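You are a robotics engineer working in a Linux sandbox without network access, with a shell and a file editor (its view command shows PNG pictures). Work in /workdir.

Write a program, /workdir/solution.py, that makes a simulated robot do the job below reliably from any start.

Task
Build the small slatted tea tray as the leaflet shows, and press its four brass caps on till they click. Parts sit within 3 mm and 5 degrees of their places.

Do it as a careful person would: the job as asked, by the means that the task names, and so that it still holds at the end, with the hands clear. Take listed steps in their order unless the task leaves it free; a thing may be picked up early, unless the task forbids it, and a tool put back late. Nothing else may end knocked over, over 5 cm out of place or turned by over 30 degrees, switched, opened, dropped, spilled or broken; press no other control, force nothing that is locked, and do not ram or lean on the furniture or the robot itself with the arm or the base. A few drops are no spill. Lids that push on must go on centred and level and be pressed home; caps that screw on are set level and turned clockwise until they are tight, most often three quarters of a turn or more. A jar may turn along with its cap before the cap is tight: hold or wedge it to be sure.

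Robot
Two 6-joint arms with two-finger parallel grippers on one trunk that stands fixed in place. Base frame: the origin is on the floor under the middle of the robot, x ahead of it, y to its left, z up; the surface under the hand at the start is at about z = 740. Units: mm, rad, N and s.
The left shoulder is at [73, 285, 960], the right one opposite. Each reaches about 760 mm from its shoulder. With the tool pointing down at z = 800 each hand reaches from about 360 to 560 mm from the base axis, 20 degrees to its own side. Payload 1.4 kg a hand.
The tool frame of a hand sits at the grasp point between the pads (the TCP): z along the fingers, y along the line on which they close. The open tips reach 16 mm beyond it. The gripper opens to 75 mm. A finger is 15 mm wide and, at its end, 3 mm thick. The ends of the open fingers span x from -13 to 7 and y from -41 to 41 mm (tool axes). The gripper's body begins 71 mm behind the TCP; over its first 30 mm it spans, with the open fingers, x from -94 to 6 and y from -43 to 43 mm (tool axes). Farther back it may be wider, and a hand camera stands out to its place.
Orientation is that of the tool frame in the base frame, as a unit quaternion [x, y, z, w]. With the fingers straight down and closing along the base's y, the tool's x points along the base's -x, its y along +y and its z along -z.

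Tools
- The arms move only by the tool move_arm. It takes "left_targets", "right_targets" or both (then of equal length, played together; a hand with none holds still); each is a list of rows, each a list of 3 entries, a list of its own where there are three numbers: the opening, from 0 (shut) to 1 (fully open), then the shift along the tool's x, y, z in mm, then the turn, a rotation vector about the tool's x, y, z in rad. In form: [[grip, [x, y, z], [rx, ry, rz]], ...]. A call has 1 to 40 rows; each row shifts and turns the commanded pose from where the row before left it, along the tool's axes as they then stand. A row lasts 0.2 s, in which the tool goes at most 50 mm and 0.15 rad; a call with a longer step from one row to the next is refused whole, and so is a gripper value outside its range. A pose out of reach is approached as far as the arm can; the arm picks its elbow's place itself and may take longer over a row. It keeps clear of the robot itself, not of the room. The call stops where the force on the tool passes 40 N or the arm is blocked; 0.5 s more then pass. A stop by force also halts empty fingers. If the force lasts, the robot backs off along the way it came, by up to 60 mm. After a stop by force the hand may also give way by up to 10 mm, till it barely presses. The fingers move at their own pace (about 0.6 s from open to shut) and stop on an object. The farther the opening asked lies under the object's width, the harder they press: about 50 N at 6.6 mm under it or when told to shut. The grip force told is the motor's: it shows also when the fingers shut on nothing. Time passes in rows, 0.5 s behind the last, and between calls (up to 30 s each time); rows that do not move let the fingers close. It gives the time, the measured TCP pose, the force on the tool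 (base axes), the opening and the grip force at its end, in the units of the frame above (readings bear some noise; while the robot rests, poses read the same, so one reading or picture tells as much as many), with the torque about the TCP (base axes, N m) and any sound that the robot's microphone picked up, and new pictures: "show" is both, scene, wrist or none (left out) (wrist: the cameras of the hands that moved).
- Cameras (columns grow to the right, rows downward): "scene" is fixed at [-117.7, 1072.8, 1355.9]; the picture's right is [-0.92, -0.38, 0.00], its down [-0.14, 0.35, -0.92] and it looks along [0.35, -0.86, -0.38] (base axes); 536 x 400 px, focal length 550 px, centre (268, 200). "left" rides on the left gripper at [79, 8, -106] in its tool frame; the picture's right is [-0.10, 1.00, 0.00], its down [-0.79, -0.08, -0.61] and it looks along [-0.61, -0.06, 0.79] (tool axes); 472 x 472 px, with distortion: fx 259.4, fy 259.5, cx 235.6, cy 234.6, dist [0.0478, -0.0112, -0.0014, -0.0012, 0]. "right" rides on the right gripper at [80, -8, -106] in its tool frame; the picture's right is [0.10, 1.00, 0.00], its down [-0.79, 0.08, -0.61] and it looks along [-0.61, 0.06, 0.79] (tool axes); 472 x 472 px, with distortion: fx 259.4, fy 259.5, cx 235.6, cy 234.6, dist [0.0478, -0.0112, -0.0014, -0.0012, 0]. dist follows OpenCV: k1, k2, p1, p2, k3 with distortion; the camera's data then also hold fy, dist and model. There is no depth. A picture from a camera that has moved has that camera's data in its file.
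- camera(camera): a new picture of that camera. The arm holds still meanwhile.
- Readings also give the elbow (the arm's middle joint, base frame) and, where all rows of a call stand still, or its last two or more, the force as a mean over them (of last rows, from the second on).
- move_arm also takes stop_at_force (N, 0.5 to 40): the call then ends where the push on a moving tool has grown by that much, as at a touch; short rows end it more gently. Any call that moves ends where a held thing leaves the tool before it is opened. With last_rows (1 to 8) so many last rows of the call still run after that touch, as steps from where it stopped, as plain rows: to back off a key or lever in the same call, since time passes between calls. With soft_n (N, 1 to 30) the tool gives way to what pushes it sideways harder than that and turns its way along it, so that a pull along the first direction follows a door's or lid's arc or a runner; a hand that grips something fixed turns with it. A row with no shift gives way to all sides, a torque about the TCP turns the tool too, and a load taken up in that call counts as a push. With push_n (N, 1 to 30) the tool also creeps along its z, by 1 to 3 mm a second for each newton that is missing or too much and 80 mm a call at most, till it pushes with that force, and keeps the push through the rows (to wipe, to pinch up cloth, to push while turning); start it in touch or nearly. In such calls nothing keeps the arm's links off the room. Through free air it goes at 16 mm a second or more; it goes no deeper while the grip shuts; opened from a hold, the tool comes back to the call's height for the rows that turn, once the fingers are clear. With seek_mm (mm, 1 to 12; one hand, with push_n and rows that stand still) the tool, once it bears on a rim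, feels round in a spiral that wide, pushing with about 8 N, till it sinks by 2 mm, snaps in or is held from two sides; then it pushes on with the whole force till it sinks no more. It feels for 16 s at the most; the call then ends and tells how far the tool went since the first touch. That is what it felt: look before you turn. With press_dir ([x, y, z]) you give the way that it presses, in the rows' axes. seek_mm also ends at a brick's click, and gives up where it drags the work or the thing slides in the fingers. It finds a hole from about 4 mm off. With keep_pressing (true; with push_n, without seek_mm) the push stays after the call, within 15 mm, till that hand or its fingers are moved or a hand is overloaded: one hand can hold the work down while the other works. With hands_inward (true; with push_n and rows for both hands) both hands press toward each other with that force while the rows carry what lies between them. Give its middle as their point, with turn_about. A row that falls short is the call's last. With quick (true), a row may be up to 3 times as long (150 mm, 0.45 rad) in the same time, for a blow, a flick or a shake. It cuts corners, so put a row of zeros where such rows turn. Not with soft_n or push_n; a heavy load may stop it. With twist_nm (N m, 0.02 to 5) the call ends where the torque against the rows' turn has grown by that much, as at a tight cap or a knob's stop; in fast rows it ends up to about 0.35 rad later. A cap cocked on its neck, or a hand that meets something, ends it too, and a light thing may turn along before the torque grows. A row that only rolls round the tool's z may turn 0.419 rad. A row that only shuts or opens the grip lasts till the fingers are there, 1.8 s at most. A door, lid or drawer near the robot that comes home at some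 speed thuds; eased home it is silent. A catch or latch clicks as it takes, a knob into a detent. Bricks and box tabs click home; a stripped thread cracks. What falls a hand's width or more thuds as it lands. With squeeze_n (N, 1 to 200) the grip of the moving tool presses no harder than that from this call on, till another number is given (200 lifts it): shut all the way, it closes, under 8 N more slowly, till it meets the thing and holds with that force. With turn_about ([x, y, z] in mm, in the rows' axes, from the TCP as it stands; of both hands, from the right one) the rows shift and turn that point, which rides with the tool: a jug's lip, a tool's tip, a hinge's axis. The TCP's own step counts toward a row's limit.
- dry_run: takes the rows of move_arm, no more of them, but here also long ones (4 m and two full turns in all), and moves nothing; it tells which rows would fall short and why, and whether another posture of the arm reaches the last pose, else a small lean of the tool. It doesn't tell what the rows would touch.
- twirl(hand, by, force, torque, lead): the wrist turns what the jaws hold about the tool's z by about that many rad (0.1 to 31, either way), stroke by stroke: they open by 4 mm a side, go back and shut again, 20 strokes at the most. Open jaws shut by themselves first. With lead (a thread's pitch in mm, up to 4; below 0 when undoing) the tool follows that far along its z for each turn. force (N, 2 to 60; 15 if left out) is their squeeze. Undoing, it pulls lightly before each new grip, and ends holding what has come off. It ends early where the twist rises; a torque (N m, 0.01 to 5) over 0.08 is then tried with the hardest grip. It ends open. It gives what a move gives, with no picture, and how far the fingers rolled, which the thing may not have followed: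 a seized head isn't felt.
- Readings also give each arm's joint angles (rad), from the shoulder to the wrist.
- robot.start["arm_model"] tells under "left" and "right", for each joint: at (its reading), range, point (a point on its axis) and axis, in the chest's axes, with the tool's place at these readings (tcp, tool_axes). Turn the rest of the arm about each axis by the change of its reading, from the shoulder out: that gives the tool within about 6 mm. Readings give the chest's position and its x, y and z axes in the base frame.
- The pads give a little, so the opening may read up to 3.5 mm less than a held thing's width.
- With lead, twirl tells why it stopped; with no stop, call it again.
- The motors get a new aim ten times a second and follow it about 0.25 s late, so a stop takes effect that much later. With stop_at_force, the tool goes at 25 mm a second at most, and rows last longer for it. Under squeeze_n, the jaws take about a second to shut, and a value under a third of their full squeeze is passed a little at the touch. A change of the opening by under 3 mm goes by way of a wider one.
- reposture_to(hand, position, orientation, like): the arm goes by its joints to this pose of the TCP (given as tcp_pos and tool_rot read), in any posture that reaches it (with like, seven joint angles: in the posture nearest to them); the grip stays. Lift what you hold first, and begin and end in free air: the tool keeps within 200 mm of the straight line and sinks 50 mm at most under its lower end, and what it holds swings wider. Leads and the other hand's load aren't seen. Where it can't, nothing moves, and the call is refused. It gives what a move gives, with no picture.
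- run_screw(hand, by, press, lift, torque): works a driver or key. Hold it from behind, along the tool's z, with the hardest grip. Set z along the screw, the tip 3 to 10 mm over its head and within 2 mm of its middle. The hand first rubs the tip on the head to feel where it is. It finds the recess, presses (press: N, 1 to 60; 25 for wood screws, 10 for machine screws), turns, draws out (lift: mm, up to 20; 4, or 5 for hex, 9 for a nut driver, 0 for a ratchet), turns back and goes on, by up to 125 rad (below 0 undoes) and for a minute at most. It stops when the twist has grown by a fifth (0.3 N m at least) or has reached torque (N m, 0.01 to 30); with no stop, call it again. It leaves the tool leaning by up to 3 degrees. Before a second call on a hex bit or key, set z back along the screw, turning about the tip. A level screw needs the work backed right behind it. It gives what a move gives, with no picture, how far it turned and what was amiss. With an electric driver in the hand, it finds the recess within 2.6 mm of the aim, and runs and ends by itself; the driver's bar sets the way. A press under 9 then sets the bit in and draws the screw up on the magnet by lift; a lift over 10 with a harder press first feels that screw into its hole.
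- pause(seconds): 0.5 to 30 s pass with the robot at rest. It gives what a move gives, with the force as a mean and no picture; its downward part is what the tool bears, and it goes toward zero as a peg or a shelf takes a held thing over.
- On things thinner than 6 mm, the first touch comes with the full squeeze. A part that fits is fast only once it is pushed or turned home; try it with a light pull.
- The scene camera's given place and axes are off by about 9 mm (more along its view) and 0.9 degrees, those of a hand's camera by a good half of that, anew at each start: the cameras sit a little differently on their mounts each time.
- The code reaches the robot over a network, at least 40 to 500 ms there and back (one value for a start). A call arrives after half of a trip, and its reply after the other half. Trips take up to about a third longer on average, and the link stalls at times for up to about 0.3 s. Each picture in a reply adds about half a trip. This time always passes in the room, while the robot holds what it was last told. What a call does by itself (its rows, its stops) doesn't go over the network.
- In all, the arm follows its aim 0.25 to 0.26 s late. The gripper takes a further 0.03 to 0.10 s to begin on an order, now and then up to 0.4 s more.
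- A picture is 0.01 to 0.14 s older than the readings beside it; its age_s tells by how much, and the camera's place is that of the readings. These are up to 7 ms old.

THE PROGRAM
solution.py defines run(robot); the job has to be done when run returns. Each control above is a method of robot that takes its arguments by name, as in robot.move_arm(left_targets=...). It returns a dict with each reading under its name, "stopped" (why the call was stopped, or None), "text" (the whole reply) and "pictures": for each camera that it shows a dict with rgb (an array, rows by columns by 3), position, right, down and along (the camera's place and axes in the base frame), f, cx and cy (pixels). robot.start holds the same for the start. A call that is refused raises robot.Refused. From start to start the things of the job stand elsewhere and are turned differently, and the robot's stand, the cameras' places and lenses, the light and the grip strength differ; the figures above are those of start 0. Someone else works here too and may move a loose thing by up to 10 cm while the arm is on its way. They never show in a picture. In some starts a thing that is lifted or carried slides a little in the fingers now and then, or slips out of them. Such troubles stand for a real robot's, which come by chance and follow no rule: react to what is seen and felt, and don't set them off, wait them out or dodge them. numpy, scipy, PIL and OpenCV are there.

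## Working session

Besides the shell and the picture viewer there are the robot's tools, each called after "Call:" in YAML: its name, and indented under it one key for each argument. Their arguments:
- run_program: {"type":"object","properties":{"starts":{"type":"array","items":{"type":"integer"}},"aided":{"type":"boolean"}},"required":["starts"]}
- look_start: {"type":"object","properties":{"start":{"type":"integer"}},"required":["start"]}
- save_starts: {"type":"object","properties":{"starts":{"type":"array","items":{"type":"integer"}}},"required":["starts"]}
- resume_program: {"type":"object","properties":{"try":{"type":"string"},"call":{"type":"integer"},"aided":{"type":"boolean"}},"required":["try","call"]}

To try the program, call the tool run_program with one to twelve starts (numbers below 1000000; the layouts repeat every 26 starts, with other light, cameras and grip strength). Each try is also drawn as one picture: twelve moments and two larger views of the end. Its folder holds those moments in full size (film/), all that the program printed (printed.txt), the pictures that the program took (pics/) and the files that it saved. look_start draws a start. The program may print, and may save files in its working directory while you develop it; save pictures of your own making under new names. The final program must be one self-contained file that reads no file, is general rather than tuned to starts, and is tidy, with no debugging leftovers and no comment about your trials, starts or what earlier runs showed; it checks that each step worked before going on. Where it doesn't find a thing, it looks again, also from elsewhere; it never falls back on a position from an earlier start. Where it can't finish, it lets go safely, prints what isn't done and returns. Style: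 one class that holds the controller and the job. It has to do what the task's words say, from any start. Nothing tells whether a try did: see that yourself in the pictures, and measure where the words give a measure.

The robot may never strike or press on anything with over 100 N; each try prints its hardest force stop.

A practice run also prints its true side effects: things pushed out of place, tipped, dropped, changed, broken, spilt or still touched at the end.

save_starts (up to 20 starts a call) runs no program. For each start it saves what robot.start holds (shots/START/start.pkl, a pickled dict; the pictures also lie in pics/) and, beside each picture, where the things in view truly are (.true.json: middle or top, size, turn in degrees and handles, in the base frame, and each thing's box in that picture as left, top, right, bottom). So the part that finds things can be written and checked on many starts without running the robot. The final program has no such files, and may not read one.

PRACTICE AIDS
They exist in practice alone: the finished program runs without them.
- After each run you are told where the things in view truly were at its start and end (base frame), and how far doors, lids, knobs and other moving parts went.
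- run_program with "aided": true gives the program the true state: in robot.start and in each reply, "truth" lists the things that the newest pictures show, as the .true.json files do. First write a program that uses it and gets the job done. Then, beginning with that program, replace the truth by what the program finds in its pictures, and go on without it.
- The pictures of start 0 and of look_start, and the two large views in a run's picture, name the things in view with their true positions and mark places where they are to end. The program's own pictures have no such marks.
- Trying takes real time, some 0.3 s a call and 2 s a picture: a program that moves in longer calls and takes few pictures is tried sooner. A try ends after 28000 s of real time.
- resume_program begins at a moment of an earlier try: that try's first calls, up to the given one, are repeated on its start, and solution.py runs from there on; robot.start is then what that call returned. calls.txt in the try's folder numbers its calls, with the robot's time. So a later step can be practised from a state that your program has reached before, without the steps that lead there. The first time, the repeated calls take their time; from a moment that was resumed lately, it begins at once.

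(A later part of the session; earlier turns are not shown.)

```bash
cd /workdir; sed -n 520,820p src/e_job.py
```

```text
        tool = grasping_pose(part.place, plan.tool)
        self.land(hand, raised(tool, 20), 1.2, rise=12)
        self.play(hand, self.column(hand, tool, 20, 0))
        self.set_opening(hand, 0)
        hold = inverse(hand.tool) @ part.place
        slack = abs(plan.tool[2, 1]) * SIZES[part.kind][2]
        if not -4.5 < hand.width - plan.width < 2.5 + slack:
            width = hand.width
            self.set_opening(hand, max(width + 6, opening_for(plan.width)))
            raise RuntimeError(f'the fingers closed to {width} mm on the {part.kind}')
        hand.held, hand.held_width, hand.origin = part, hand.width, part.place
        hand.hold = hold if part is self.frame or hand.width > plan.width + 1.5 else squared(hold, part.kind)
        self.update_heights()

    def pick(self, plan):
        """Takes a part up; tells whether it sits in the fingers as it should."""
        hand = plan.hand
        self.grasp(plan)
        view = self.rise(hand, 50, look=True)
        return self.observe_held(view, doubt_of((2, 0.4, 2), (0.6 + 10 * abs(plan.tool[2, 1]), 3, 0.5)))

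    def let_go(self, hand, room=12):
        self.set_opening(hand, hand.width + room)
        hand.held = None
        self.update_heights()

    def put_down(self, hand):
        """Lays the held part on the best free spot. A narrow one may be let go a little aslant; it rights itself."""
        part = hand.held
        spots, onward = self.spots(part.kind)
        spots, onward = np.r_[spots, [hand.origin]], np.r_[onward, 70]
        narrow = np.ptp(apply(hand.hold, corners_of(part.kind))[:, 0]) < 32
        slants = np.array([0, 0.2, -0.2, 0.35, -0.35] if narrow else [0])
        middle = apply(hand.hold, Z * SIZES[part.kind][2] / 2)
        turns = GRIPS[part.kind].turns
        tools = spots[:, None, None] @ turns[:, None] @ [inverse(turned_about(middle, Y * slant) @ hand.hold) for slant in slants]
        costs = self.pose_costs(hand, tools[None], np.array([hand.width + 12]), self.heights)[0] + (slants / 0.15) ** 2
        costs += (onward + np.linalg.norm(spots[:, :3, 3] - hand.tool[:3, 3], axis=1) / 300)[:, None, None]
        if not np.isfinite(costs).any():
            raise RuntimeError(f'there is no spot for the {part.kind}')
        spot, turn, slant = np.unravel_index(costs.argmin(), costs.shape)
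        place, tool = spots[spot] @ turns[turn], tools[spot, turn, slant]
        view = self.travel(hand, reachable(joints_for(hand, raised(tool, 40))), look=True)
        self.observe_held(view)
        tool = place @ inverse(turned_about(middle, Y * slants[slant]) @ hand.hold)
        self.land(hand, raised(tool, 12), 2.5, tries=2)
        self.play(hand, self.column(hand, tool, 12, -1.5, 4.0))
        part.place, part.moves = place, part.moves + 1
        self.let_go(hand)
        self.observe_loose(self.rise(hand, 50, look=True), part, loose_doubt(part.kind))

    def drag(self, plan):
        hand = plan.hand
        self.frame.moves += 1
        self.grasp(plan)
        way = between(levelled(self.frame.place), plan.goal, 30)
        grip = inverse(way[0]) @ raised(tool_pose(hand, hand.goal), -1)
        self.play(hand, [reachable(joints_for(hand, place @ grip)) for place in way])
        hand.drift[:] = 0
        self.play(hand, [hand.joints])
        self.frame.place = levelled(hand.tool @ hand.hold)
        self.frame.place[2, 3] = way[0][2, 3]
        self.let_go(hand)
        self.observe_frame(self.rise(hand, 70, look=True), doubt_of((5, 5, 2), (0.4, 0.4, 2.5)))
        self.update_heights()

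    def empty_hands(self):
        """After a setback: lays down what is still held, where it is if nothing better can be done, and draws clear."""
        for hand in self.hands:
            if hand.held and hand.width < hand.held_width / 2:
                hand.held = None
            if hand.held and hand.held is not self.frame:
                try:
                    self.rise(hand, 40)
                    self.put_down(hand)
                except RuntimeError as trouble:
                    print('While putting down:', trouble)
            if hand.held:
                gap = clearance(self.heights, self.heights.fine, hand.tool @ hand.hold, outline_of(hand.held.kind))
                self.play(hand, self.column(hand, hand.tool, 0, -max(gap, 0), 5.0))
                self.let_go(hand)
            if not hand.parked:
                self.rise(hand, 60)

    # ------------------------------------------------------------ building

    @staticmethod
    def loaded(hand, tool, loads):
        """The joint angles to ask for so that the soft arm, held at a pose, exerts forces at points of the tool."""
        joints = joints_for(hand, tool)
        torques = sum(slopes(lambda angles: apply(tool_pose(hand, angles), point), joints)[1].T @ force
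                      for point, force in loads)
        return joints + torques / STIFFNESS

    def mouth_for(self, hand, seat):
        """Where in the frame the held part goes into its seat, turned the way that suits the arm; None if none does."""
        places = seat.place @ GRIPS[seat.kind].turns
        costs = self.seat_pose_costs(hand, self.frame.place, (self.frame.place @ places @ inverse(hand.hold))[None],
                                     np.array([hand.width + 4]), self.heights)[0]
        return raised(places[costs.argmin()], seat.entry) if costs.min() < np.inf else None

    def insert(self, hand, seat, mouth):
        """Sets the held part into its seat; tells whether that was done, or whether it has slid and must be taken anew."""
        part = hand.held
        self.frame.place = levelled(self.frame.place)

        def over(height):
            return raised(self.frame.place @ mouth @ inverse(hand.hold), height)

        aside = over(0)[:3, 1] * 65 * (part.kind == 'pan')  # the pan would hide the frame from the camera
        for offset in sorted((aside, -aside), key=lambda offset: offset @ (over(0)[:3, 3] - hand.root)):
            view = self.travel(hand, reachable(joints_for(hand, pose(offset) @ over(45))), look=True)
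            if not self.observe_held(view):
                return False
            if self.observe_frame(view, doubt_of((3, 3, 2), (0.4, 0.4, 1.0)), part) > 20:
                break
        self.play(hand, paced([hand.goal, reachable(joints_for(hand, over(35)))]))
        for attempt, aim in enumerate(AIMS):
            view = self.land(hand, over(16 if part.kind == 'cap' else 8), 1.5, look=True, tries=1)
            if not self.observe_held(view):
                return False
            self.observe_frame(view, self.frame.doubt + (doubt_of((2, 2, 0.5), (0.1, 0.1, 1)) if attempt
                                                         else doubt_of(1.0, 0.3)), part)
            self.clicked = False
            shift, depth = self.enter(hand, self.frame.place @ mouth, aim, attempt)
            tool = self.frame.place @ mouth @ pose((*shift, -seat.entry)) @ inverse(hand.hold)
            if part.kind == 'cap':
                home = self.press(hand, tool, attempt)
            elif depth > ENTERED[part.kind]:
                self.play(hand, self.column(hand, tool, seat.entry - depth, -1, 3.0))
                depth = self.sunk(hand, self.frame.place @ mouth)[1]
                home = depth > seat.entry - 5
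            else:
                home = False
            if home:
                self.release(hand, seat)
                return True
            self.play(hand, self.column(hand, tool, seat.entry - depth, seat.entry + 12, 12.0))
        raise RuntimeError(f'the {part.kind} does not go in')

    def enter(self, hand, mouth, aim, attempt):
        """One try at feeling the held part into the mouth of its seat."""
        kind = hand.held.kind
        stages = np.array(ENTRIES[kind], float)
        if not stages[:, 3:5].any():
            stages[:, :2] += aim
        half = np.array(SIZES[kind]) * (0.5, 0.5, 0)

        def row(stage, a, b):
            toe, heel = half * (a, b, 1), half * (-a, b, 1)
            tilt = rotation(Y * np.radians(stage[4]) * a) @ rotation(-X * np.radians(stage[3]) * b)
            place = mouth @ pose(toe + stage[:3] * (a, b, 1) - tilt @ toe, tilt)
            return self.loaded(hand, place @ inverse(hand.hold),
                               [(apply(hand.hold, toe), mouth[:3, :3] @ (stage[5:8] * (a, b, 1))),
                                (apply(hand.hold, heel), mouth[:3, :3] @ (0, stage[8] * b, stage[9]))])

        rooms = [min(joint_room(np.array([row(stage, *signs) for stage in stages])).min(), 0.1) for signs in SIGNS]
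        choice = [signs for signs, room in zip(SIGNS, rooms) if room > max(rooms) - 0.03]
        signs = choice[attempt % len(choice)] if stages[:, 3:5].any() else SIGNS[0]
        start = tool_pose(hand, row(stages[0] * (np.arange(10) < 5), *signs))
        drop = 3 - stages[0, 2]
        self.land(hand, raised(start, drop), 1.0, tries=3)
        self.play(hand, self.column(hand, start, drop, 0, 4.0)
                  + [row(stage, *signs) for pair in zip(stages, stages[1:]) for stage in np.linspace(*pair, 4)[1:]])
        return self.sunk(hand, mouth)

    @staticmethod
    def sunk(hand, mouth):
        """How far the held part is off the middle of a seat's mouth, and how deep its highest bottom corner is in it."""
        reached = inverse(mouth) @ hand.tool @ hand.hold
        return reached[:2, 3], -apply(reached, corners_of(hand.held.kind)[:4])[:, 2].max()

    def press(self, hand, tool, attempt):
        """Presses a cap harder and harder, but only till it clicks; much more would pop it off."""
        def rows(start, end):
            return [self.loaded(hand, raised(tool, 2), [(apply(hand.hold, Z * 4), -Z * force)])
                    for force in np.linspace(start, end, 6)[1:]]

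        last = 2
        for force in (9, 14, 19)[:2 + (attempt > 1)]:
            self.play(hand, rows(last, force))
            last = force
            if self.clicked:
                break
        self.play(hand, rows(last, 1.5))
        return self.clicked

    def release(self, hand, seat):
        """Lets go of a part in its seat, and sees that it has stayed there."""
        part = hand.held
        part.place = self.frame.place @ seat.place
        self.let_go(hand, SIZES['slat'][1] + 4 - hand.width if part.kind == 'slat' else 10)
        view = self.rise(hand, 50, look=True)
        self.observe_frame(view, self.frame.doubt + doubt_of((2, 2, 1.5), (0.4, 0.4, 1)), part)
        if not self.shows(view, seat) and self.unconfirmed([seat]):
            raise RuntimeError(f'the {part.kind} is not seen in its seat')
        self.parts = [other for other in self.parts if other is not part]
        self.mark(seat, True)

    def mark(self, seat, filled):
        seat.filled, self.troubles = filled, 0
        self.frame.shape = tray_shape(self.seats)
        self.update_heights()

    def shows(self, view, seat):
        """Whether a view, in which the frame has been found, shows a part lying in this seat."""
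        part = make_thing(seat.kind, self.frame.place @ seat.place)
        if seat.kind == 'cap':
            return dome_shown(view, part.place) > 0.45
        rest = Record(place=self.frame.place, shape=tray_shape([other for other in self.seats if other is not seat]))
        found = self.observe(view, part, [doubt_of((0.6, 0.6, 0.8), (0.7, 0.4, 0.4))], [rest], 0.75)
        strayed = apply(inverse(self.frame.place @ seat.place) @ part.place, corners_of(seat.kind)) - corners_of(seat.kind)
        return found.good and np.linalg.norm(strayed, axis=1).max() < 3.5

    def unconfirmed(self, seats):
        """Looks at some seats from several sides; gives those in which no part is seen."""
        left = list(seats)
        for seat in seats:
            middle = apply(self.frame.place, seat.place[:3, 3] * (0.6, 0.6, 1))
            for view in self.close_views(middle, 150, 4) if any(seat is other for other in left) else ():
                self.frame.place = levelled(self.frame.place)
                if self.observe(view, self.frame, [doubt_of((4, 4, 2), (0.4, 0.4, 1.5))] * 2, [], 0.7).good:
                    left = [other for other in left if not self.shows(view, other)]
                if not any(seat is other for other in left):
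                    break
        return left

    def fetch(self, parts, seat=None):
        """Brings one of some parts a step on: into the seat, the right way up, or to a better place."""
        plan = self.plan(parts, seat)
        hand, part = plan.hand, plan.part
        if plain_kind(part.kind) == 'cap' and not part.sure:
            return self.identify(part)
        if self.pick(plan) and plan.direct:
            if part.kind in TURNED:
                part.kind, quarter_turn = TURNED[part.kind]
                part.shape, part.sure, hand.hold = SHAPES[part.kind], False, hand.hold @ quarter_turn
            elif (mouth := self.mouth_for(hand, seat)) is not None and self.insert(hand, seat, mouth):
                return
        self.put_down(hand)
        if part.moves > 4:
            raise RuntimeError(f'the {part.kind} has been put down too often')

    def bring_frame_near(self):
        while len(self.open_seats('slat')) == 6 and (lane := self.plan_drag()):
            self.lane = lane
            if lane.in_way:
                self.fetch(lane.in_way)
            else:
                self.drag(lane)
        self.lane = None

    def fill_seats(self):
        for seat in self.seats:
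            while not seat.filled:
                parts = [part for part in self.parts if plain_kind(part.kind) == seat.kind]
                if not parts:
                    raise RuntimeError(f'no {seat.kind} is in sight')
                self.fetch(parts, seat)

    def inspect(self):
        for seat in self.unconfirmed([seat for seat in self.seats if seat.kind == 'cap']):
            self.mark(seat, False)
        if self.open_seats('cap'):
            raise RuntimeError('a cap has come off')

    def build(self):
        for _ in range(SETBACKS):
            try:
                self.empty_hands()
                self.take_stock(self.look_round() if self.frame else self.calibrate())
                self.bring_frame_near()
                self.fill_seats()
                self.inspect()
                break
            except (RuntimeError, self.robot.Refused) as trouble:
                print('Setback:', trouble)
                if self.lane:
                    self.frame.moves += 1
                self.lane, self.troubles = None, self.troubles + 1
                if self.troubles > 7:
                    break
        self.finish()

    def finish(self):
        try:
            self.empty_hands()
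            for hand in self.hands:
                if not hand.parked:
                    self.park(hand)
        except (RuntimeError, self.robot.Refused) as trouble:
            print('While drawing back:', trouble)
        missing = [seat.kind for seat in self.seats if not seat.filled]
        print('Not done. Still to be set in: ' + ', '.join(missing) if missing else 'The tray is built.')


def run(robot):
    TrayBuilder(robot).build()
```

```bash
cd /workdir; cat src/d_grips.py; cat lg.sh; cat mk.sh
```

```text
# ---------------------------------------------------------------- grips and seats

TABLE, FULL_OPENING = 740.0, 75.0
STAND_FRONT, STAND_TOP = 165.0, 865.0
PAD = np.array([0.0, 0.0, 9.0])
LEANS = np.radians(np.arange(-36, 43, 6))
SIDES = np.radians([0, -8, 8, -16, 16, -24, 24, -32, 32, -40, 40, -48, 48])

# Where the pads may take a part: x, y, the turn of the tool, the width there, the tips' height, and a price.
HOLDS = {'frame': [(x, y, 0, 12, 30, 0) for x in (-30, 0, 30) for y in (-70, 70)]
         + [(x, 0, ROUND, 14, 30, 0.5) for x in (-107, 107)],
         'pan': [(0, 0, 0, 12, 8, 0), (0, 0, ROUND, 50, 8, 0.3)],
         'bearer': [(0, 0, 0, 10, 5, 0), (-21, 0, 0, 10, 5, 0.2), (-42, 0, 0, 10, 5, 1), (21, 0, 0, 10, 5, 2),
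                    (-60, 0, 0, 10, 4, 8)],
         'slat': [(-25, 0, 0, 14, 7, 0), (-40, 0, 0, 14, 7, 0.5), (-75, 0, 0, 14, 7, 2.5), (0, 0, 0, 14, 7, 1.5),
                  (35, 0, 0, 14, 7, 4)],
         'rail': [(0, 0, 0, 24, 3, 0), (-20, 0, 0, 24, 3, 0.4), (20, 0, 0, 24, 3, 1)],
         'cap': [(0, 0, 0, 16, 4.8, 0)],
         'fallen bearer': [(0, 7, ROUND, 6, 1.5, 0), (0, 7, -ROUND, 6, 1.5, 0)]
         + [(x, 0, turn, 18, 2, 0) for x in (-40, 0, 40) for turn in (0, np.pi)],
         'fallen cap': [(2, 0, 0, 16, 2, 0), (2, 0, np.pi, 16, 2, 0)],
         'upturned cap': [(0, 0, 0, 16, 3, 0)]}


def hand_points(opening):
    """Points on the finger tips, and on the rest of the hand, in the tool's axes."""
    tips = [(5, 1.5, 14.3), (-8.4, 1.5, 11.4), (6, 5, 0), (-18, 3, 0)]
    fingers = [(6, 7.5, -14), (-30, 5, -14), (6, 16, -36), (-22, 13, -36), (-49, 10, -36), (6, 27, -61), (-32, 24, -61),
               (-70, 20, -61)]
    tips, fingers = [np.vstack([(np.array(points) + Y * opening / 2) * (1, sign, 1) for sign in (1, -1)])
                     for points in (tips, fingers)]
    body = [(x, y, -71) for x in (6, -27, -61, -94) for y in (-50, -17, 17, 50)]
    camera = [(x, y, z) for x, z in ((50, -100), (96, -93), (110, -111)) for y in (-30, 0, 30)]
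    return tips, np.vstack([fingers, body, camera])


def gripping_pose(x, y, turn, width, tip_height, lean, side):
    """The tool's pose in the axes of a part. With a lean to the side the part rolls into the closing pads."""
    attitude = rotation(rotation(Z * turn)[:, 0] * side) @ tool_attitude(turn, lean)
    lowest = (hand_points(opening_for(width, side))[0] @ attitude.T)[:, 2].min()
    height = max(tip_height - 16 * abs(np.sin(side)), 1.5) - lowest
    pad = attitude @ PAD
    inward = rotation(Z * turn)[:, 1] * np.tan(side) * (tip_height + 4 - height - pad[2])
    return pose(np.r_[(np.array([x, y, 0]) - pad + inward)[:2], height], attitude)


def opening_for(width, side=0.0):
    return width + 14 - 2 * abs(np.sin(side))


def grips_of(kind):
    """All grips on a kind of part. Their tool poses are indexed by grip, lean to the side, and turn of the part.

    A part that lies the wrong way is turned with a grip that leans far one way now, and the other way afterwards.
    """
    count = 24 if SHAPES[kind].axis[2] ** 2 > 0.5 else 1 if kind in TURNED else 2
    turns = np.array([flat_pose(0, 0, 0, yaw) for yaw in np.arange(count) * 2 * np.pi / count])
    sides = SIDES[:1] if kind in ('frame', 'pan') else SIDES
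    holds = [(hold, lean) for hold in HOLDS[kind] for lean in LEANS]
    tools = np.array([[turns @ gripping_pose(*hold[:5], lean, side) for side in sides] for hold, lean in holds])
    grips = Record(tools=tools, turns=turns, sides=sides, widths=np.array([hold[3] for hold, _ in holds], float),
                   prices=np.array([hold[5] + ((lean - 0.05) / 0.4) ** 2 for hold, lean in holds]))
    if kind in TURNED:
        after = (inverse(TURNED[kind][1]) @ tools[:, 0, 0])[:, 2, :3]
        lean = np.arctan2(-after[:, 0], -after[:, 2])
        excess = np.maximum(lean - LEANS[-1], LEANS[0] - lean)
        grips.turning = np.where((excess < 0.35) & (np.abs(after[:, 1]) < 0.1), (excess / 0.15) ** 2, np.inf)
    return grips


GRIPS = {kind: grips_of(kind) for kind in HOLDS}


def make_seats():
    """The places of the parts in the frame, in the leaflet's order; entry is how far above its seat a part goes in.

    The outer slats come first: between the wall and a neighbour there is no room to open the fingers.
    """
    seats = [('pan', 0, 0, 7.5, 0, 38.5)]
    seats += [('bearer', x, 0, 23, ROUND, 23) for x in (POCKET_X, -POCKET_X)]
    seats += [('slat', 0, y, 32, 0, 14) for y in np.array([-2.5, 2.5, -1.5, 1.5, -0.5, 0.5]) * SLAT_PITCH]
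    seats += [('rail', x, 0, RIM_HEIGHT, ROUND, 20) for x in (PIN_X, -PIN_X)]
    seats += [('cap', PIN_X * a, PIN_Y * b, RIM_HEIGHT + 12, 0, 8) for a, b in SIGNS]
    return [Record(kind=kind, place=flat_pose(x, y, z, yaw), entry=entry, filled=False)
            for kind, x, y, z, yaw, entry in seats]


def tray_shape(seats):
    """The frame with the parts that are in it."""
    bare = SHAPES['frame']
    shapes = [bare] + [moved(SHAPES[seat.kind], seat.place) for seat in seats if seat.filled]
    return make_shape(bare.colour, [shape.pieces for shape in shapes if shape.colour == bare.colour],
                      np.vstack([shape.boxes for shape in shapes]), vivid=bare.vivid)


# The ways in which a part seen from afar may turn out to lie, each with a turn about the vertical.
LIES = {'cap': [('cap', 0), ('upturned cap', 0)] + [('fallen cap', yaw) for yaw in np.arange(12) * np.pi / 6],
        'bearer': [('bearer', 0), ('fallen bearer', 0), ('fallen bearer', np.pi)]}


def plain_kind(kind):
    return kind.split()[-1]


# How a part is felt into its seat, stage by stage. One bottom corner, the toe, leads. A stage gives the toe's offset
# from the seat's mouth (along, across, up), the part's roll and pitch in degrees, the force that the toe is to exert
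# (along, across, up) and that of the other end (across, up). A tilted part has room to spare in a tight opening.
STIR = [(x, y, -2, 0, 0, 0, 0, -0.4, 0, -0.4) for x, y in ((0, 0), (2.5, 0), (0, 2.5), (-3, 0), (0, -2.5), (2.5, 0), (0, 0))]
ENTRIES = {'pan': STIR + [(0, 0, -12, 0, 0, 0, 0, -0.5, 0, -0.5)],
           'bearer': [(-2.7, -3, -4.6, 20, 4, 0, 0, 0, 0, 0),
                      (-2.7, -3, -4.6, 20, 4, 0, 0, -0.7, 0, 0),
                      (1.5, -2.5, -4.6, 20, 4, 0, 0, -0.7, 0, 0),
                      (1.5, -2.5, -4.6, 20, 3, 1.7, 0, -0.7, 0, 0),
                      (1.5, -2.5, -4.6, 20, 0, 1.7, 0, -0.7, 0, -0.7),
                      (0.5, -0.5, -4.6, 20, 0, 0.7, 2.2, -0.8, 0.5, -0.8),
                      (0, -0.5, -4.6, 17, 0, 0.3, 0.7, -0.8, 2.4, -0.8),
                      (0, 0, -5, 12, 0, 0, 2, -0.8, 1, -0.8),
                      (0, 0, -5.5, 7, 0, 0, 1, -0.8, 2.2, -0.8),
                      (0, 0, -7, 0, 0, 0, 1.2, -1, 1.2, -1),
                      (0, 0, -11, 0, 0, 0, 0, -0.7, 0, -0.7)],
           'slat': [(-3.5, 0, -4.5, 0, 3, 0, 0, 0, 0, 0),
                    (1, 0, -4.5, 0, 2.5, 0.8, 0, 0, 0, 0),
                    (1, 0, -5, 0, 0, 0.8, 0, -0.3, 0, -0.3),
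                    (0, 0, -8, 0, 0, 0, 0, -0.4, 0, -0.4),
                    (0, 2.5, -9, 0, 0, 0, 0.3, -0.4, 0.3, -0.4),
                    (0, -2.5, -10, 0, 0, 0, -0.3, -0.4, -0.3, -0.4),
                    (0, 0, -14, 0, 0, 0, 0, -0.8, 0, -0.8)],
           'rail': STIR + [(0, 0, -11, 0, 0, 0, 0, -0.7, 0, -0.7)],
           'cap': STIR + [(0, 0, -4, 0, 0, 0, 0, -0.8, 0, -0.8)]}
ENTERED = {'pan': 7.0, 'bearer': 5.5, 'slat': 10.5, 'rail': 5.5, 'cap': 2.0}
AIMS = [(0, 0), (0, 0), (1.8, 0), (-1.8, 0), (0, 1.4), (0, -1.4), (3.3, 0), (-3.3, 0)]


def corners_of(kind):
    length, width, height = SIZES[kind]
    return np.vstack([rectangle(length / 2, width / 2, z) for z in (0, height)])


def outline_of(kind):
    corners = corners_of(kind)
    return np.vstack([np.linspace(a, b, 9) for a, b in zip(corners[:4], corners[[1, 2, 3, 0]])])


def levelled(place):
    return flat_pose(*place[:3, 3], heading(place))


def grasping_pose(place, tool):
    """The tool's pose for a grip on a part that may lie aslant: level, at the part's height there."""
    level = levelled(place)
    return raised(level @ tool, apply(place, tool[:3, 3] * (1, 1, 0))[2] - level[2, 3])


def squared(hold, kind):
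    """How a part that lay so in the tool's axes sits once the pads have closed on it."""
    height = SIZES[kind][2]
    middle, across = apply(hold, Z * height / 2), hold[1, :3]
    if len(GRIPS[kind].turns) > 2:
        hold = hold @ flat_pose(0, 0, 0, np.arctan2(-across[0], across[1]))
    axis = hold[:3, np.abs(hold[1, :2]).argmax()]
    axis = axis * np.sign(axis[1])
    matrix = rotation(unit(np.cross(axis, Y)) * np.arccos(min(axis[1], 1))) @ hold[:3, :3]
    return pose(middle * (1, 0, 1) - matrix[:, 2] * height / 2, matrix)


def turned_about(point, turn):
    return pose(point, rotation(turn)) @ pose(-point)


def relief(ground, things):
    """How high everything on the table stands: as it is, and broadened for sparse points to be checked against."""
    fine = (TABLE + np.maximum(ground.boards * BOARD[2], ground.rise)).astype(np.float32)
    fine[:, :max(0, int((STAND_FRONT - ground.low[0]) / CELL))] = STAND_TOP
    for thing in things:
        for bounds in thing.shape.boxes:
            corners = apply(thing.place, box_corners(bounds))
            outline = cv2.convexHull(np.round((corners[:, :2] - ground.low) / CELL).astype(np.int32))
            top = cv2.fillConvexPoly(np.zeros_like(fine), outline, float(corners[:, 2].max()))
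            np.maximum(fine, top, out=fine)
    return Record(low=ground.low, fine=fine, broad=cv2.dilate(fine, disc(20)))


def clearance(heights, layer, tools, points):
    """How far the lowest of some points that ride with the tool stays above a layer of the relief."""
    moved = np.swapaxes(tools[..., :3, :3] @ points.T + tools[..., :3, 3:], -1, -2)
    return (moved[..., 2] - cells(heights, layer, moved)).min(-1)


def level_spots(ground, taken, kind, random, count=120):
    """Some places where a part would lie flat, on the table or on a board, clear of the cells that are taken."""
    length, width, _ = SIZES[kind]
    x, y, yaw = random.uniform((STAND_FRONT + 40, -450, -np.pi), (580, 450, np.pi), (6000, 3)).T[..., None]
    along, across = np.reshape(np.meshgrid(*[np.linspace(-size / 2, size / 2, int(size / 12) + 2)
                                             for size in (length, width)]), (2, -1))
    points = np.stack([x + along * np.cos(yaw) - across * np.sin(yaw), y + along * np.sin(yaw) + across * np.cos(yaw)], -1)
    boards = cv2.blur(ground.boards.astype(np.float32), (11, 11))
    under = cells(ground, boards, points)
    level = (under.min(1) > 0.99) | (under.max(1) < 0.01)
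    free = ~cells(ground, cv2.dilate(taken.astype(np.uint8), disc(36)), points).any(1)
    return np.array([flat_pose(x[index, 0], y[index, 0], TABLE + BOARD[2] * under[index, 0], yaw[index, 0])
                     for index in np.flatnonzero(level & free)[:count]]).reshape(-1, 4, 4)


def sliding_ways(ground, start, random, count=40):
    """Some ways to slide the frame to the robot's front past the boards, each with the least gap on it."""
    length, width, _ = SIZES['frame']
    walls = (ground.boards | ground.other | ~ground.table) & ~covered(ground, start, length + 4, width + 4)
    room, outline = cv2.distanceTransform((~walls).astype(np.uint8), cv2.DIST_L2, 3) * CELL, outline_of('frame')
    ways = []
    for x, y, turn in random.uniform((360, -90, -0.7), (490, 90, 0.7), (6000, 3)):
        goal = flat_pose(x, y, start[2, 3], heading(start) + turn)
        if len(ways) < count and cells(ground, room, apply(goal, outline)).min() > 0:
            way = between(start, goal, 7)
            ways.append((way, min(cells(ground, room, apply(place, outline)).min() for place in way[1:])))
            ways = [(way, gap) for way, gap in ways if gap > 0]
    return ways
#!/bin/bash
# lg.sh run_start [from to] : compact log
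f=runs/$1/log.txt
grep -v " loose \| held \| frame frame\| shows [a-z]* mer\|closed\|picked True\|inserted True\|MARK\|shows .* True" $f | cut -c1-${W:-150} | sed -n "${2:-1},${3:-400}p"
#!/bin/bash
# mk.sh [opts.py] : dev build ; mk.sh final : final build
cd /workdir
if [ "$1" = final ]; then cat src/[a-e]_*.py > solution.py; else cat src/[a-e]_*.py dev.py ${1:-opts.py} > solution.py; fi
python3 -c "import ast;ast.parse(open('solution.py').read())" && wc -l solution.py
```

```bash
cd /workdir; cat dev.py; for s in 11 5 17 24; do echo == $s; ls runs/026_start$s | head; tail -5 runs/026_start$s/log.txt; tail -5 runs/026_start$s/printed.txt; done
```

```text
# ================================================================ DEV ONLY
import pickle, time as _t, traceback, builtins
np.set_printoptions(precision=1, suppress=True, linewidth=200)
LOG = open('log.txt', 'w')
D = Record(job=None, n=0, calls=0, views=[], opts={}, fits=[], odd=set(), setbacks=0, truth=None, tries={})
def log(*a):
    t = D.job.reply['time_s'] if D.job and D.job.reply else 0
    builtins.print(f'[{D.calls} {t:.0f}s]', *a, file=LOG, flush=True)
def print(*a, **k):
    log('PRINT', *a)
    if a and a[0] == 'Setback:':
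        D.setbacks += 1
        import sys
        log('   at', ' < '.join(f'{f.name}:{f.lineno}' for f in traceback.extract_tb(sys.exc_info()[2])[::-1] if f.name not in ('g', 'f')))
    builtins.print(*a, **k)
def fmt(step): return f'{step[:3]} {np.degrees(step[3:])}'
def overlay(v, items):
    S = 2
    im = cv2.resize(np.clip(balanced(v.rgb)[..., ::-1], 0, 255).astype(np.uint8), None, fx=S, fy=S, interpolation=cv2.INTER_CUBIC)
    for it in items:
        e = visible_edges(v, *it)
        for u, o in zip(e.pixels, e.outline):
            cv2.circle(im, tuple(((u + .5) * S * 16 - 8).astype(int)), 12, (0, 255, 0) if o else (255, 255, 0), -1, cv2.LINE_AA, 4)
    return im[:700]
def truth_near(kind, place):
    best = None
    mid = apply(place, Z * (33 if kind == 'frame' else SIZES[kind][2] / 2))
    for t in (D.truth or []):
        if plain_kind(kind) in t['name'] and 'board' not in t['name'] and 'centre' in t:
            d = mid - t['centre']
            if best is None or np.linalg.norm(d) < np.linalg.norm(best[0]): best = d, t
    return best
def vs_truth(kind, place):
    b = truth_near(kind, place)
    return '' if b is None else f'| err {b[0]}'
_observe = TrayBuilder.observe
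def observe(view, thing, doubt, others, needed, margin=0.0):
    before = thing.place
    f = _observe(view, thing, doubt, others, needed, margin)
    import sys
    who = sys._getframe(1).f_code.co_name
    if hasattr(view, 'n') and who != 'examine':
        bl = [(inverse(view.camera @ f.place) @ o.place, o.shape.boxes + [[-margin], [margin]]) for o in others]
        if who != 'identify':
            view.items.append((thing.shape, f.place, bl))
            if not D.opts.get('quiet'): cv2.imwrite(f'v{view.n:03d}.jpg', overlay(view, view.items), [1, 85])
            log(f'  v{view.n} {who[8:] or who} {thing.kind} mer {f.merit:.2f} sup {f.support:.2f} col {f.colour:.2f} n {f.seen:.0f} moved', fmt(to_step(inverse(before) @ view.camera @ f.place)), 'sd', np.sqrt(np.diag(f.doubt))[:3], vs_truth(thing.kind, view.camera @ f.place), '' if f.good else 'BAD')
        D.fits.append(Record(n=view.n, who=who, kind=thing.kind, before=before, place=view.camera @ f.place, doubt=doubt, others=[(o.kind if hasattr(o, 'kind') else 'frame', o.place) for o in others], merit=f.merit, filled=[s.filled for s in D.job.seats], errors=view.hand.errors))
    return f
TrayBuilder.observe = staticmethod(observe)
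_view = TrayBuilder.view
def view(self, hand):
    v = _view(self, hand); D.n += 1; v.n = D.n; v.items = []
    D.truth = self.reply.get('truth')
    D.views.append(Record(n=v.n, png=cv2.imencode('.png', self.reply['pictures'][hand.name]['rgb'])[1], lens=v.lens, joints=v.joints, width=v.width, hand=hand.number, truth=D.truth, call=D.calls))
    return v
TrayBuilder.view = view
def wrap(name, before=None, after=None):
    f = getattr(TrayBuilder, name)
    def g(self, *a, **k):
        if before: before(self, *a, **k)
        r = f(self, *a, **k)
        if after: after(self, r, *a, **k)
        return r
    setattr(TrayBuilder, name, g)
def a_play(s, r, hand, path, look=False, **k):
    if D.opts.get('moves') and s.heights is not None:
        g = tool_pose(hand, hand.goal)
        log(f'    play {len(path)} z {g[2,3]-TABLE:.1f} off', hand.tool[:3, 3] - g[:3, 3], 'q', (hand.joints - hand.goal) * 1e3, 'F', np.round(s.reply[hand.name + '_contact_force']), 'w', hand.width)
wrap('play', after=a_play)
def a_stock(s, r, *a):
    log('STOCK', ' '.join(f'{p.kind}{np.round(p.place[:3,3]).astype(int).tolist()}:{p.score:.2f}' for p in s.parts))
    log('frame', s.frame.place[:3, 3], np.degrees(heading(s.frame.place)).round(1))
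    dump()
wrap('take_stock', after=a_stock)
def b_grasp(s, plan):
    A = plan.tool[:3, :3]
    log(f'GRASP {plan.part.kind} {plan.hand.name} cost {plan.costs.min() if hasattr(plan, "costs") else 0:.1f} direct {getattr(plan, "direct", None)} at', plan.part.place[:3, 3], 'tool', plan.tool[:3, 3], 'lean', np.degrees(np.arcsin(A[2, 0])).round(), 'side', np.degrees(np.arcsin(A[2, 1])).round())
wrap('grasp', before=b_grasp, after=lambda s, r, plan: log('  closed', plan.hand.width, 'hold', fmt(to_step(inverse(plan.tool @ np.eye(4)) @ inverse(plan.hand.hold)))))
wrap('pick', after=lambda s, r, plan: log('  picked', r, 'tips', apply(inverse(plan.hand.hold), hand_points(plan.hand.width)[0])[:, 2].min().round(1)))
wrap('insert', before=lambda s, hand, seat, mouth: log('INSERT', seat.kind, seat.place[:3, 3], 'q', np.round(joints_for(hand, s.frame.place @ mouth @ inverse(hand.hold)), 2).tolist()), after=lambda s, r, *a: log('  inserted', r))
def a_enter(s, r, hand, mouth, aim, attempt):
    D.tries[hand.held.kind] = D.tries.get(hand.held.kind, 0) + 1
    log(f'  enter {hand.held.kind} #{attempt} shift', r[0], f'depth {r[1]:.1f}', 'F', np.round(s.reply[hand.name + '_contact_force']))
wrap('enter', after=a_enter)
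wrap('press', after=lambda s, r, hand, *a: log('  press', r))
wrap('release', before=lambda s, hand, seat: log('  release at', fmt(to_step(inverse(s.frame.place @ seat.place) @ hand.tool @ hand.hold))))
wrap('identify', after=lambda s, r, part: log('IDENTIFY', part.kind, part.place[:3, 3], np.degrees(heading(part.place)).round(), vs_truth(part.kind, part.place)))
wrap('put_down', before=lambda s, hand: log('PUT DOWN', hand.held.kind))
wrap('drag', before=lambda s, plan: log('DRAG to', plan.goal[:3, 3], np.degrees(heading(plan.goal)).round()))
wrap('shows', after=lambda s, r, view, seat: log('  shows', seat.kind, seat.place[:3, 3], r))
wrap('mark', after=lambda s, r, seat, filled: log('MARK', seat.kind, seat.place[:3, 3], filled))
wrap('regain', before=lambda s, hand: log('REGAIN'))
wrap('look_round', before=lambda s: log('LOOK ROUND'))
class Spy:
    def __init__(s, r): s.r = r; s.start = r.start; s.Refused = r.Refused
    def __getattr__(s, n):
        def f(**k):
            D.calls += 1
            r = getattr(s.r, n)(**k)
            odd = [l for l in r['text'].splitlines() if not l.startswith(('left_', 'right_', 'time_s', 'chest', 'stopped')) and 'picture' not in l and 'joints allow' not in l]
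            odd = [l for l in odd if l not in D.odd or 'heard' in l]; D.odd.update(odd)
            if odd and n == 'move_arm': log('TEXT', ' | '.join(odd)[:200])
            if r.get('stopped'): log('STOP', n, r['stopped'])
            if n != 'move_arm': log('call', n, r['text'][:100].replace('\n', ' | '))
            return r
        return f
def dump():
    j = D.job
    hands = [Record(**{k: v for k, v in vars(h).items() if k != 'held'}) for h in j.hands]
    pickle.dump(dict(views=D.views, fits=D.fits, hands=hands), open('views.pkl', 'wb'))
def run(robot):
    global SETBACKS
    D.opts = OPTS
    SETBACKS = OPTS.get('setbacks', SETBACKS)
    D.job = job = TrayBuilder(Spy(robot))
    try:
        OPTS.get('main', TrayBuilder.build)(job)
    except Exception:
        log(traceback.format_exc()); builtins.print(traceback.format_exc()[-200:])
    dump()
    import resource; log('MEM', resource.getrusage(0).ru_maxrss // 1024, 'cpu', round(_t.process_time()))
    print('filled', ''.join(s.kind[0] if s.filled else '-' for s in job.seats), job.reply['time_s'], D.calls, D.tries)
== 11
calls.txt
film
film.png
log.txt
pics
printed.txt
solution.py
== 5
log.txt
pics
printed.txt
solution.py
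views.pkl
[50 153s] STOCK pan[487, -392, 744]:0.83 slat[332, 253, 746]:1.07 slat[257, 221, 746]:1.07 rail[240, -515, 740]:1.06 rail[230, -375, 740]:1.02 slat[170, 246, 738]:0.99 slat[386, 222, 748]:0.97 slat[216, 234, 740]:0.94 bearer[528, 295, 749]:0.92 slat[440, 295, 749]:0.92 cap[360, -213, 744]:0.92 cap[450, -172, 739]:0.89 bearer[482, 231, 749]:0.87 cap[211, -142, 740]:0.81 cap[437, -110, 741]:0.74
[50 153s] frame [392.    2.3 740.2] 176.5
== 17
log.txt
pics
printed.txt
solution.py
views.pkl
[50 144s] STOCK pan[639, -264, 741]:0.91 slat[459, 273, 748]:1.07 slat[545, 273, 748]:1.06 slat[378, 106, 738]:1.03 slat[426, 83, 741]:1.02 slat[632, 272, 747]:0.98 cap[735, -92, 743]:0.97 rail[453, -459, 739]:0.95 slat[502, 273, 748]:0.94 bearer[727, 142, 745]:0.93 bearer[789, 281, 744]:0.92 rail[484, -277, 746]:0.89 cap[387, -59, 741]:0.80 cap[382, -168, 739]:0.78 cap[495, 35, 741]:0.75
[50 144s] frame [599.3  17.2 739.9] 89.0
== 24
log.txt
pics
printed.txt
solution.py
```

```bash
cd /workdir; for s in 2 4 7 12; do grep MEM runs/026_start$s/log.txt; done; ./lg.sh 026_start2
```

```text
[664 1966s] MEM 640 cpu 163
[243 830s] MEM 672 cpu 127
[300 871s] MEM 634 cpu 130
[356 1084s] MEM 674 cpu 126
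[50 195s] STOCK pan[543, -334, 737]:0.94 slat[309, 274, 746]:1.07 slat[438, 274, 746]:1.07 slat[352, 274, 746]:1.06 rail[305, -304, 744]:1.04 slat[265
[50 195s] frame [457.   10.7 739.7] 98.5
[50 195s] GRASP pan right cost 0.1 direct True at [ 543.3 -333.7  737.1] tool [-0.9  0.  22.7] lean -6.0 side 0.0
[60 238s] INSERT pan [0.  0.  7.5] q [0.71, 1.05, 0.91, 1.07, 0.14, 0.96]
[66 256s]   enter pan #0 shift [ 0.  -3.2] depth 0.5 F [5. 5. 8.]
[71 269s]   enter pan #1 shift [ 0.8 -3.2] depth 0.1 F [-7. -4.  3.]
[78 287s]   enter pan #2 shift [-1.1 -1. ] depth 12.6 F [-1. -1. -0.]
[79 290s]   release at [-2.6 -1.6  0.6] [-0.2  0.1 -0.2]
[81 293s] GRASP bearer left cost 0.0 direct True at [523.9 274.4 747. ] tool [-0.9  0.  19.7] lean -6.0 side 0.0
[92 321s] INSERT bearer [60.  0. 23.] q [-0.5, 0.94, 1.13, 1.02, 0.06, 0.66]
[99 344s]   enter bearer #0 shift [-0.5 -1.6] depth 13.1 F [-7.  4.  1.]
[100 346s]   release at [1.6 1.8 0.7] [ -7.7  32.8 176.7]
[102 349s] GRASP bearer left cost 1.1 direct True at [631.6 306.5 746.7] tool [-24.7   0.   20.1] lean -24.0 side 0.0
[112 370s] INSERT bearer [-60.   0.  23.] q [-0.82, 0.96, 1.12, 0.8, 0.4, 0.93]
[120 396s]   enter bearer #0 shift [-2.  -2.3] depth 10.4 F [ 1. -0.  0.]
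[121 398s]   release at [2.6 2.  1.2] [ 27.9  34.8 174.3]
[123 401s] GRASP slat left cost 0.5 direct True at [308.6 274.4 746.1] tool [27.8 -0.  22.1] lean -18.0 side 0.0
[130 418s] INSERT slat [  0.  -52.5  32. ] q [-0.51, 1.02, 0.97, 0.95, -0.24, -0.87]
[138 440s]   enter slat #0 shift [-0.5  1.9] depth 10.8 F [ 3. -0.  8.]
[139 441s]   release at [-0.9  1.9  3.2] [ 0.  -0.1 -0.1]
[141 445s] GRASP slat left cost 0.0 direct True at [438.2 273.7 746.1] tool [-25.    0.   21.3] lean 0.0 side 0.0
[150 468s] INSERT slat [ 0.  52.5 32. ] q [-0.74, 0.92, 1.18, 1.03, -0.0, -0.67]
[156 488s]   enter slat #0 shift [2.3 1.4] depth 8.4 F [-0. -1.  4.]
[162 502s]   enter slat #1 shift [-2.2  0.8] depth 13.9 F [-5.  4.  2.]
[163 503s]   release at [ 2.3 -1.6  1.1] [ -42.4  128.  -119.1]
[165 507s] GRASP slat left cost 0.3 direct True at [352.5 274.1 746. ] tool [26.9 -0.  22. ] lean -12.0 side 0.0
[173 524s] INSERT slat [  0.  -31.5  32. ] q [-0.56, 1.03, 0.95, 1.04, -0.16, -0.83]
[180 545s]   enter slat #0 shift [-4.5 -2.5] depth -4.1 F [-1.  1.  8.]
[187 562s]   enter slat #1 shift [-1.   1.2] depth 8.5 F [ 5. -3.  4.]
[192 575s]   enter slat #2 shift [0.3 0.1] depth 8.9 F [-6.  3.  4.]
[199 593s]   enter slat #3 shift [ 1.4 -0.2] depth 8.7 F [-3.  2.  4.]
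[205 608s]   enter slat #4 shift [-1.4  1.5] depth 8.3 F [ 4. -2.  4.]
[210 621s]   enter slat #5 shift [-2.3  1.3] depth 9.5 F [ 2. -2.  4.]
[217 639s]   enter slat #6 shift [-0.1 -0.3] depth 10.2 F [-7.  4.  2.]
[224 656s]   enter slat #7 shift [ 0.3 -4.6] depth 1.4 F [-7.  4.  4.]
[225 658s] PRINT Setback: the slat does not go in
[225 658s]    at insert:1721 < fetch:1820 < fill_seats:1841 < build:1855
[226 659s] PUT DOWN slat
[232 674s] LOOK ROUND
[251 751s] STOCK slat[336, -6, 738]:1.07 rail[304, -304, 745]:1.05 slat[265, 274, 745]:0.95 cap[372, -358, 745]:0.94 slat[396, 273, 747]:0.93 rail[411
[251 751s] frame [456.9  11.7 739.7] 98.2
[251 751s] GRASP slat left cost 0.3 direct True at [335.8  -6.  737.6] tool [26.9 -0.  22. ] lean -12.0 side 0.0
[255 773s] PRINT Setback: the slat is not where it was
[255 773s]    at observe_loose:1425 < grasp:1582 < pick:1600 < fetch:1816 < fill_seats:1841 < build:1855
[256 776s] LOOK ROUND
[275 853s] STOCK slat[286, 33, 740]:1.07 rail[305, -305, 744]:1.04 slat[265, 275, 745]:0.98 cap[372, -359, 745]:0.94 slat[395, 274, 748]:0.92 rail[412
[275 853s] frame [456.5  12.7 739.6] 98.3
[275 853s] GRASP slat left cost 0.5 direct True at [286.4  33.1 739.5] tool [26.9 -0.  22. ] lean -12.0 side 0.0
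[283 882s] INSERT slat [  0.  -31.5  32. ] q [-0.56, 1.03, 0.95, 1.04, -0.15, -0.83]
[289 900s]   enter slat #0 shift [-1.2  2.1] depth 11.6 F [-2.  2.  5.]
[290 901s]   release at [-2.   1.9  3.2] [-0.2  0.5 -0.2]
[292 905s] GRASP slat left cost 0.0 direct True at [265.1 274.8 745.5] tool [-25.    0.   21.3] lean 0.0 side 0.0
[301 928s] INSERT slat [ 0.  31.5 32. ] q [-0.7, 1.02, 0.99, 1.15, 0.0, -0.7]
[308 951s]   enter slat #0 shift [2.2 4.4] depth 1.7 F [-5.  3.  5.]
[315 969s]   enter slat #1 shift [-0.9 -0.2] depth 12.0 F [-5.  4.  3.]
[316 970s]   release at [ 0.3 -0.8  2.9] [ -18.3   65.9 -166.4]
[318 974s] GRASP slat left cost 0.2 direct True at [395.  274.  747.8] tool [-26.9   0.   22. ] lean -12.0 side 0.0
[327 996s] INSERT slat [  0.  -10.5  32. ] q [-0.59, 0.97, 1.07, 0.98, -0.14, -0.8]
[335 1022s]   enter slat #0 shift [3.  0.6] depth 9.8 F [-6.  3.  2.]
[341 1037s]   enter slat #1 shift [-1.6  0.5] depth 11.0 F [-3.  2.  3.]
[342 1038s]   release at [ 1.6 -0.8  3. ] [  -0.9   49.7 -172.9]
[344 1042s] GRASP slat left cost 0.0 direct True at [487.1 275.9 745.6] tool [-25.9   0.   21.7] lean -6.0 side 0.0
[352 1062s] INSERT slat [ 0.  10.5 32. ] q [-0.64, 0.98, 1.05, 1.04, -0.08, -0.76]
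[353 1069s]   inserted False
[353 1069s] PUT DOWN slat
[359 1083s] GRASP slat left cost 0.0 direct True at [459.3 199.  747.6] tool [-25.9   0.   21.7] lean -6.0 side 0.0
[366 1096s] INSERT slat [ 0.  10.5 32. ] q [-0.64, 0.96, 1.08, 1.02, -0.09, -0.76]
[373 1116s]   enter slat #0 shift [1.  0.1] depth 11.1 F [-8.  6.  3.]
[374 1118s]   release at [-2.1 -1.   2.8] [ -3.6  12.4 179.2]
[376 1122s] GRASP rail right cost 1.5 direct True at [ 411.9 -165.4  742.3] tool [ 4.5 -0.  17.9] lean -30.0 side 0.0
[386 1147s] INSERT rail [107.   0.  46.] q [0.89, 1.0, 0.97, 0.73, -0.3, -0.74]
[393 1168s]   enter rail #0 shift [-2.9  0.5] depth 10.6 F [0. 0. 1.]
[394 1170s]   release at [-4.7  2.2  1.9] [ 0.1  0.  -0.5]
[396 1173s]   shows rail [107.   0.  46.] False
[398 1186s]   v162 med frame mer 0.77 sup 0.65 col 0.95 n 616 moved [-4.1 -0.5 -4.6] [ 0.3 -1.   0.5] sd [0.1 0.1 0.1] | err [1.8 1.3 0.1] 
[398 1186s] GRASP rail right cost 0.2 direct True at [ 304.8 -304.7  744.5] tool [ 0.   0.  17.3] lean 0.0 side 0.0
[408 1214s] INSERT rail [-107.    0.   46.] q [0.42, 0.98, 1.0, 1.1, 0.06, -0.33]
[416 1239s]   enter rail #0 shift [ 0.8 -0.4] depth 7.4 F [8. 3. 8.]
[422 1254s]   enter rail #1 shift [ 0.  -0.6] depth 8.4 F [5. 2. 8.]
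[428 1270s]   enter rail #2 shift [5.9 1.2] depth 0.5 F [6. 2. 8.]
[433 1283s]   enter rail #3 shift [-1.3  0.2] depth 7.7 F [2. 0. 5.]
[439 1299s]   enter rail #4 shift [-0.8  0.1] depth 7.0 F [6. 2. 3.]
[440 1301s]   release at [1.2 0.1 0.6] [176.3  34.7   9.6]
[446 1322s] IDENTIFY cap [254.9 -20.6 741.2] 0.0 | err [-2.1  3.3  1.2]
[446 1322s] GRASP cap left cost 0.0 direct True at [254.9 -20.6 741.2] tool [ 0.   0.  19.1] lean 0.0 side 0.0
[457 1356s] INSERT cap [107.  52.  58.] q [-0.41, 0.6, 1.66, 0.88, -0.01, 1.36]
[463 1377s]   enter cap #0 shift [0.9 1.2] depth 8.7 F [-2.  1.  0.]
[466 1381s] TEXT heard: snap
[466 1383s]   press True
[466 1383s]   release at [ 2.3 -0.7 -2.9] [  0.   -0.2 -44.9]
[473 1410s] IDENTIFY cap [ 372.8 -358.   749.1] -0.0 | err [-1.2 -2.   1.1]
[473 1410s] GRASP cap right cost 0.0 direct True at [ 372.8 -358.   749.1] tool [ 0.   0.  19.1] lean 0.0 side 0.0
[481 1432s] INSERT cap [-107.   52.   58.] q [0.38, 0.61, 1.65, 0.84, 0.06, -1.61]
[489 1454s]   enter cap #0 shift [ 0.6 -0.8] depth 7.7 F [-2. -1.  2.]
[490 1454s] TEXT heard: snap
[491 1458s]   press True
[491 1458s]   release at [-1.3 -0.7  1. ] [  -0.    -0.5 -165.1]
[497 1478s] IDENTIFY cap [276.6 -72.3 739.7] 0.0 | err [ 0.7  3.6 -0.3]
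[497 1478s] GRASP cap right cost 0.1 direct True at [276.6 -72.3 739.7] tool [ 0.   0.  19.1] lean 0.0 side 0.0
[504 1497s] INSERT cap [-107.  -52.   58.] q [0.33, 0.96, 1.04, 1.08, 0.06, -1.81]
[512 1522s]   enter cap #0 shift [ 0.4 -0.9] depth 6.6 F [-2. -2.  2.]
[515 1528s]   press False
[521 1544s]   enter cap #1 shift [ 0.8 -0.4] depth 7.0 F [-2. -0.  4.]
[524 1550s]   press False
[529 1564s]   enter cap #2 shift [ 1.2 -0.5] depth 6.8 F [ 0. -0.  2.]
[533 1572s]   press False
[539 1588s]   enter cap #3 shift [ 0.1 -0.2] depth 6.8 F [-3. -1.  3.]
[543 1596s]   press False
[548 1609s]   enter cap #4 shift [-0.1  3.5] depth 0.2 F [-0.  1.  5.]
[552 1617s]   press False
[559 1635s]   enter cap #5 shift [ 0.5 -0.8] depth 6.4 F [ 1. -0.  3.]
[563 1642s]   press False
[568 1656s]   enter cap #6 shift [3.3 0.6] depth 0.6 F [4. 0. 7.]
[572 1664s]   press False
[579 1682s]   enter cap #7 shift [-3.7  1.6] depth 0.4 F [5. 1. 8.]
[583 1690s]   press False
[584 1692s] PRINT Setback: the cap does not go in
[584 1692s]    at insert:1721 < fetch:1820 < fill_seats:1841 < build:1855
[585 1693s] PUT DOWN cap
[591 1706s] LOOK ROUND
[610 1781s] STOCK cap[492, -167, 744]:0.89 cap[258, -285, 744]:0.71
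[610 1781s] frame [457.   13.9 740.5] 97.5
[615 1809s] IDENTIFY cap [ 258.2 -283.9  747. ] -0.0 | err [ 0.1 -0.  -1. ]
[619 1833s] IDENTIFY cap [ 490.5 -167.4  746.5] 0.0 | err [ 1.4  0.6 -1.5]
[619 1833s] GRASP cap right cost 0.3 direct True at [ 490.5 -167.4  746.5] tool [ 0.   0.  19.1] lean 0.0 side 0.0
[626 1853s] INSERT cap [-107.  -52.   58.] q [0.34, 0.97, 1.0, 1.12, 0.06, -1.83]
[633 1874s]   enter cap #0 shift [-0.2 -0.5] depth 6.6 F [-5. -2.  1.]
[634 1874s] TEXT heard: snap
[635 1878s]   press True
[635 1878s]   release at [ 0.7 -0.8  2.5] [ 13.7   4.7 179.2]
[637 1881s] GRASP cap right cost 2.1 direct True at [ 258.2 -283.9  747. ] tool [-1.4 -5.1 19.3] lean -36.0 side 0.0
[645 1901s] INSERT cap [107. -52.  58.] q [0.76, 1.02, 0.97, 0.51, 0.14, 0.08]
[653 1925s]   enter cap #0 shift [1.6 0.7] depth 8.0 F [0. 1. 6.]
[654 1925s] TEXT heard: snap
[655 1929s]   press True
[655 1929s]   release at [ 2.2 -0.1  0.6] [  0.2  -0.1 -45.1]
[657 1932s]   shows cap [107. -52.  58.] False
[659 1945s]   v249 med frame mer 0.85 sup 0.77 col 0.93 n 518 moved [-0.8  1.3 -3.5] [ 0.1 -0.1 -0.1] sd [0.1 0.1 0.1] | err [ 1.6  2.4 -0.7] 
[660 1948s]   v250 med frame mer 0.81 sup 0.71 col 0.97 n 482 moved [ 0.4 -0.4  0.8] [ 0.1 -0.2  0. ] sd [0.1 0.1 0.1] | err [2.  2.8 0.1] 
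[660 1948s]   shows cap [-107.   52.   58.] False
[660 1948s]   shows cap [-107.  -52.   58.] False
[660 1948s]   shows cap [107. -52.  58.] False
[661 1953s]   v251 med frame mer 0.94 sup 0.91 col 0.97 n 235 moved [0.4 0.4 0. ] [-0.1  0.4  0.3] sd [0.2 0.2 0.2] | err [1.4 3.5 0.1] 
[661 1953s]   shows cap [107. -52.  58.] False
[662 1957s]   v252 med frame mer 0.85 sup 0.78 col 0.96 n 505 moved [-0.7 -0.1 -1.1] [ 0.2 -0.2 -0.3] sd [0.1 0.1 0.1] | err [ 1.8  2.5 -0.9] 
[664 1966s] PRINT The tray is built.
[664 1966s] MEM 640 cpu 163
[664 1966s] PRINT filled pbbssssssrrcccc 1965.7 664 {'pan': 3, 'bearer': 2, 'slat': 17, 'rail': 6, 'cap': 12}
```

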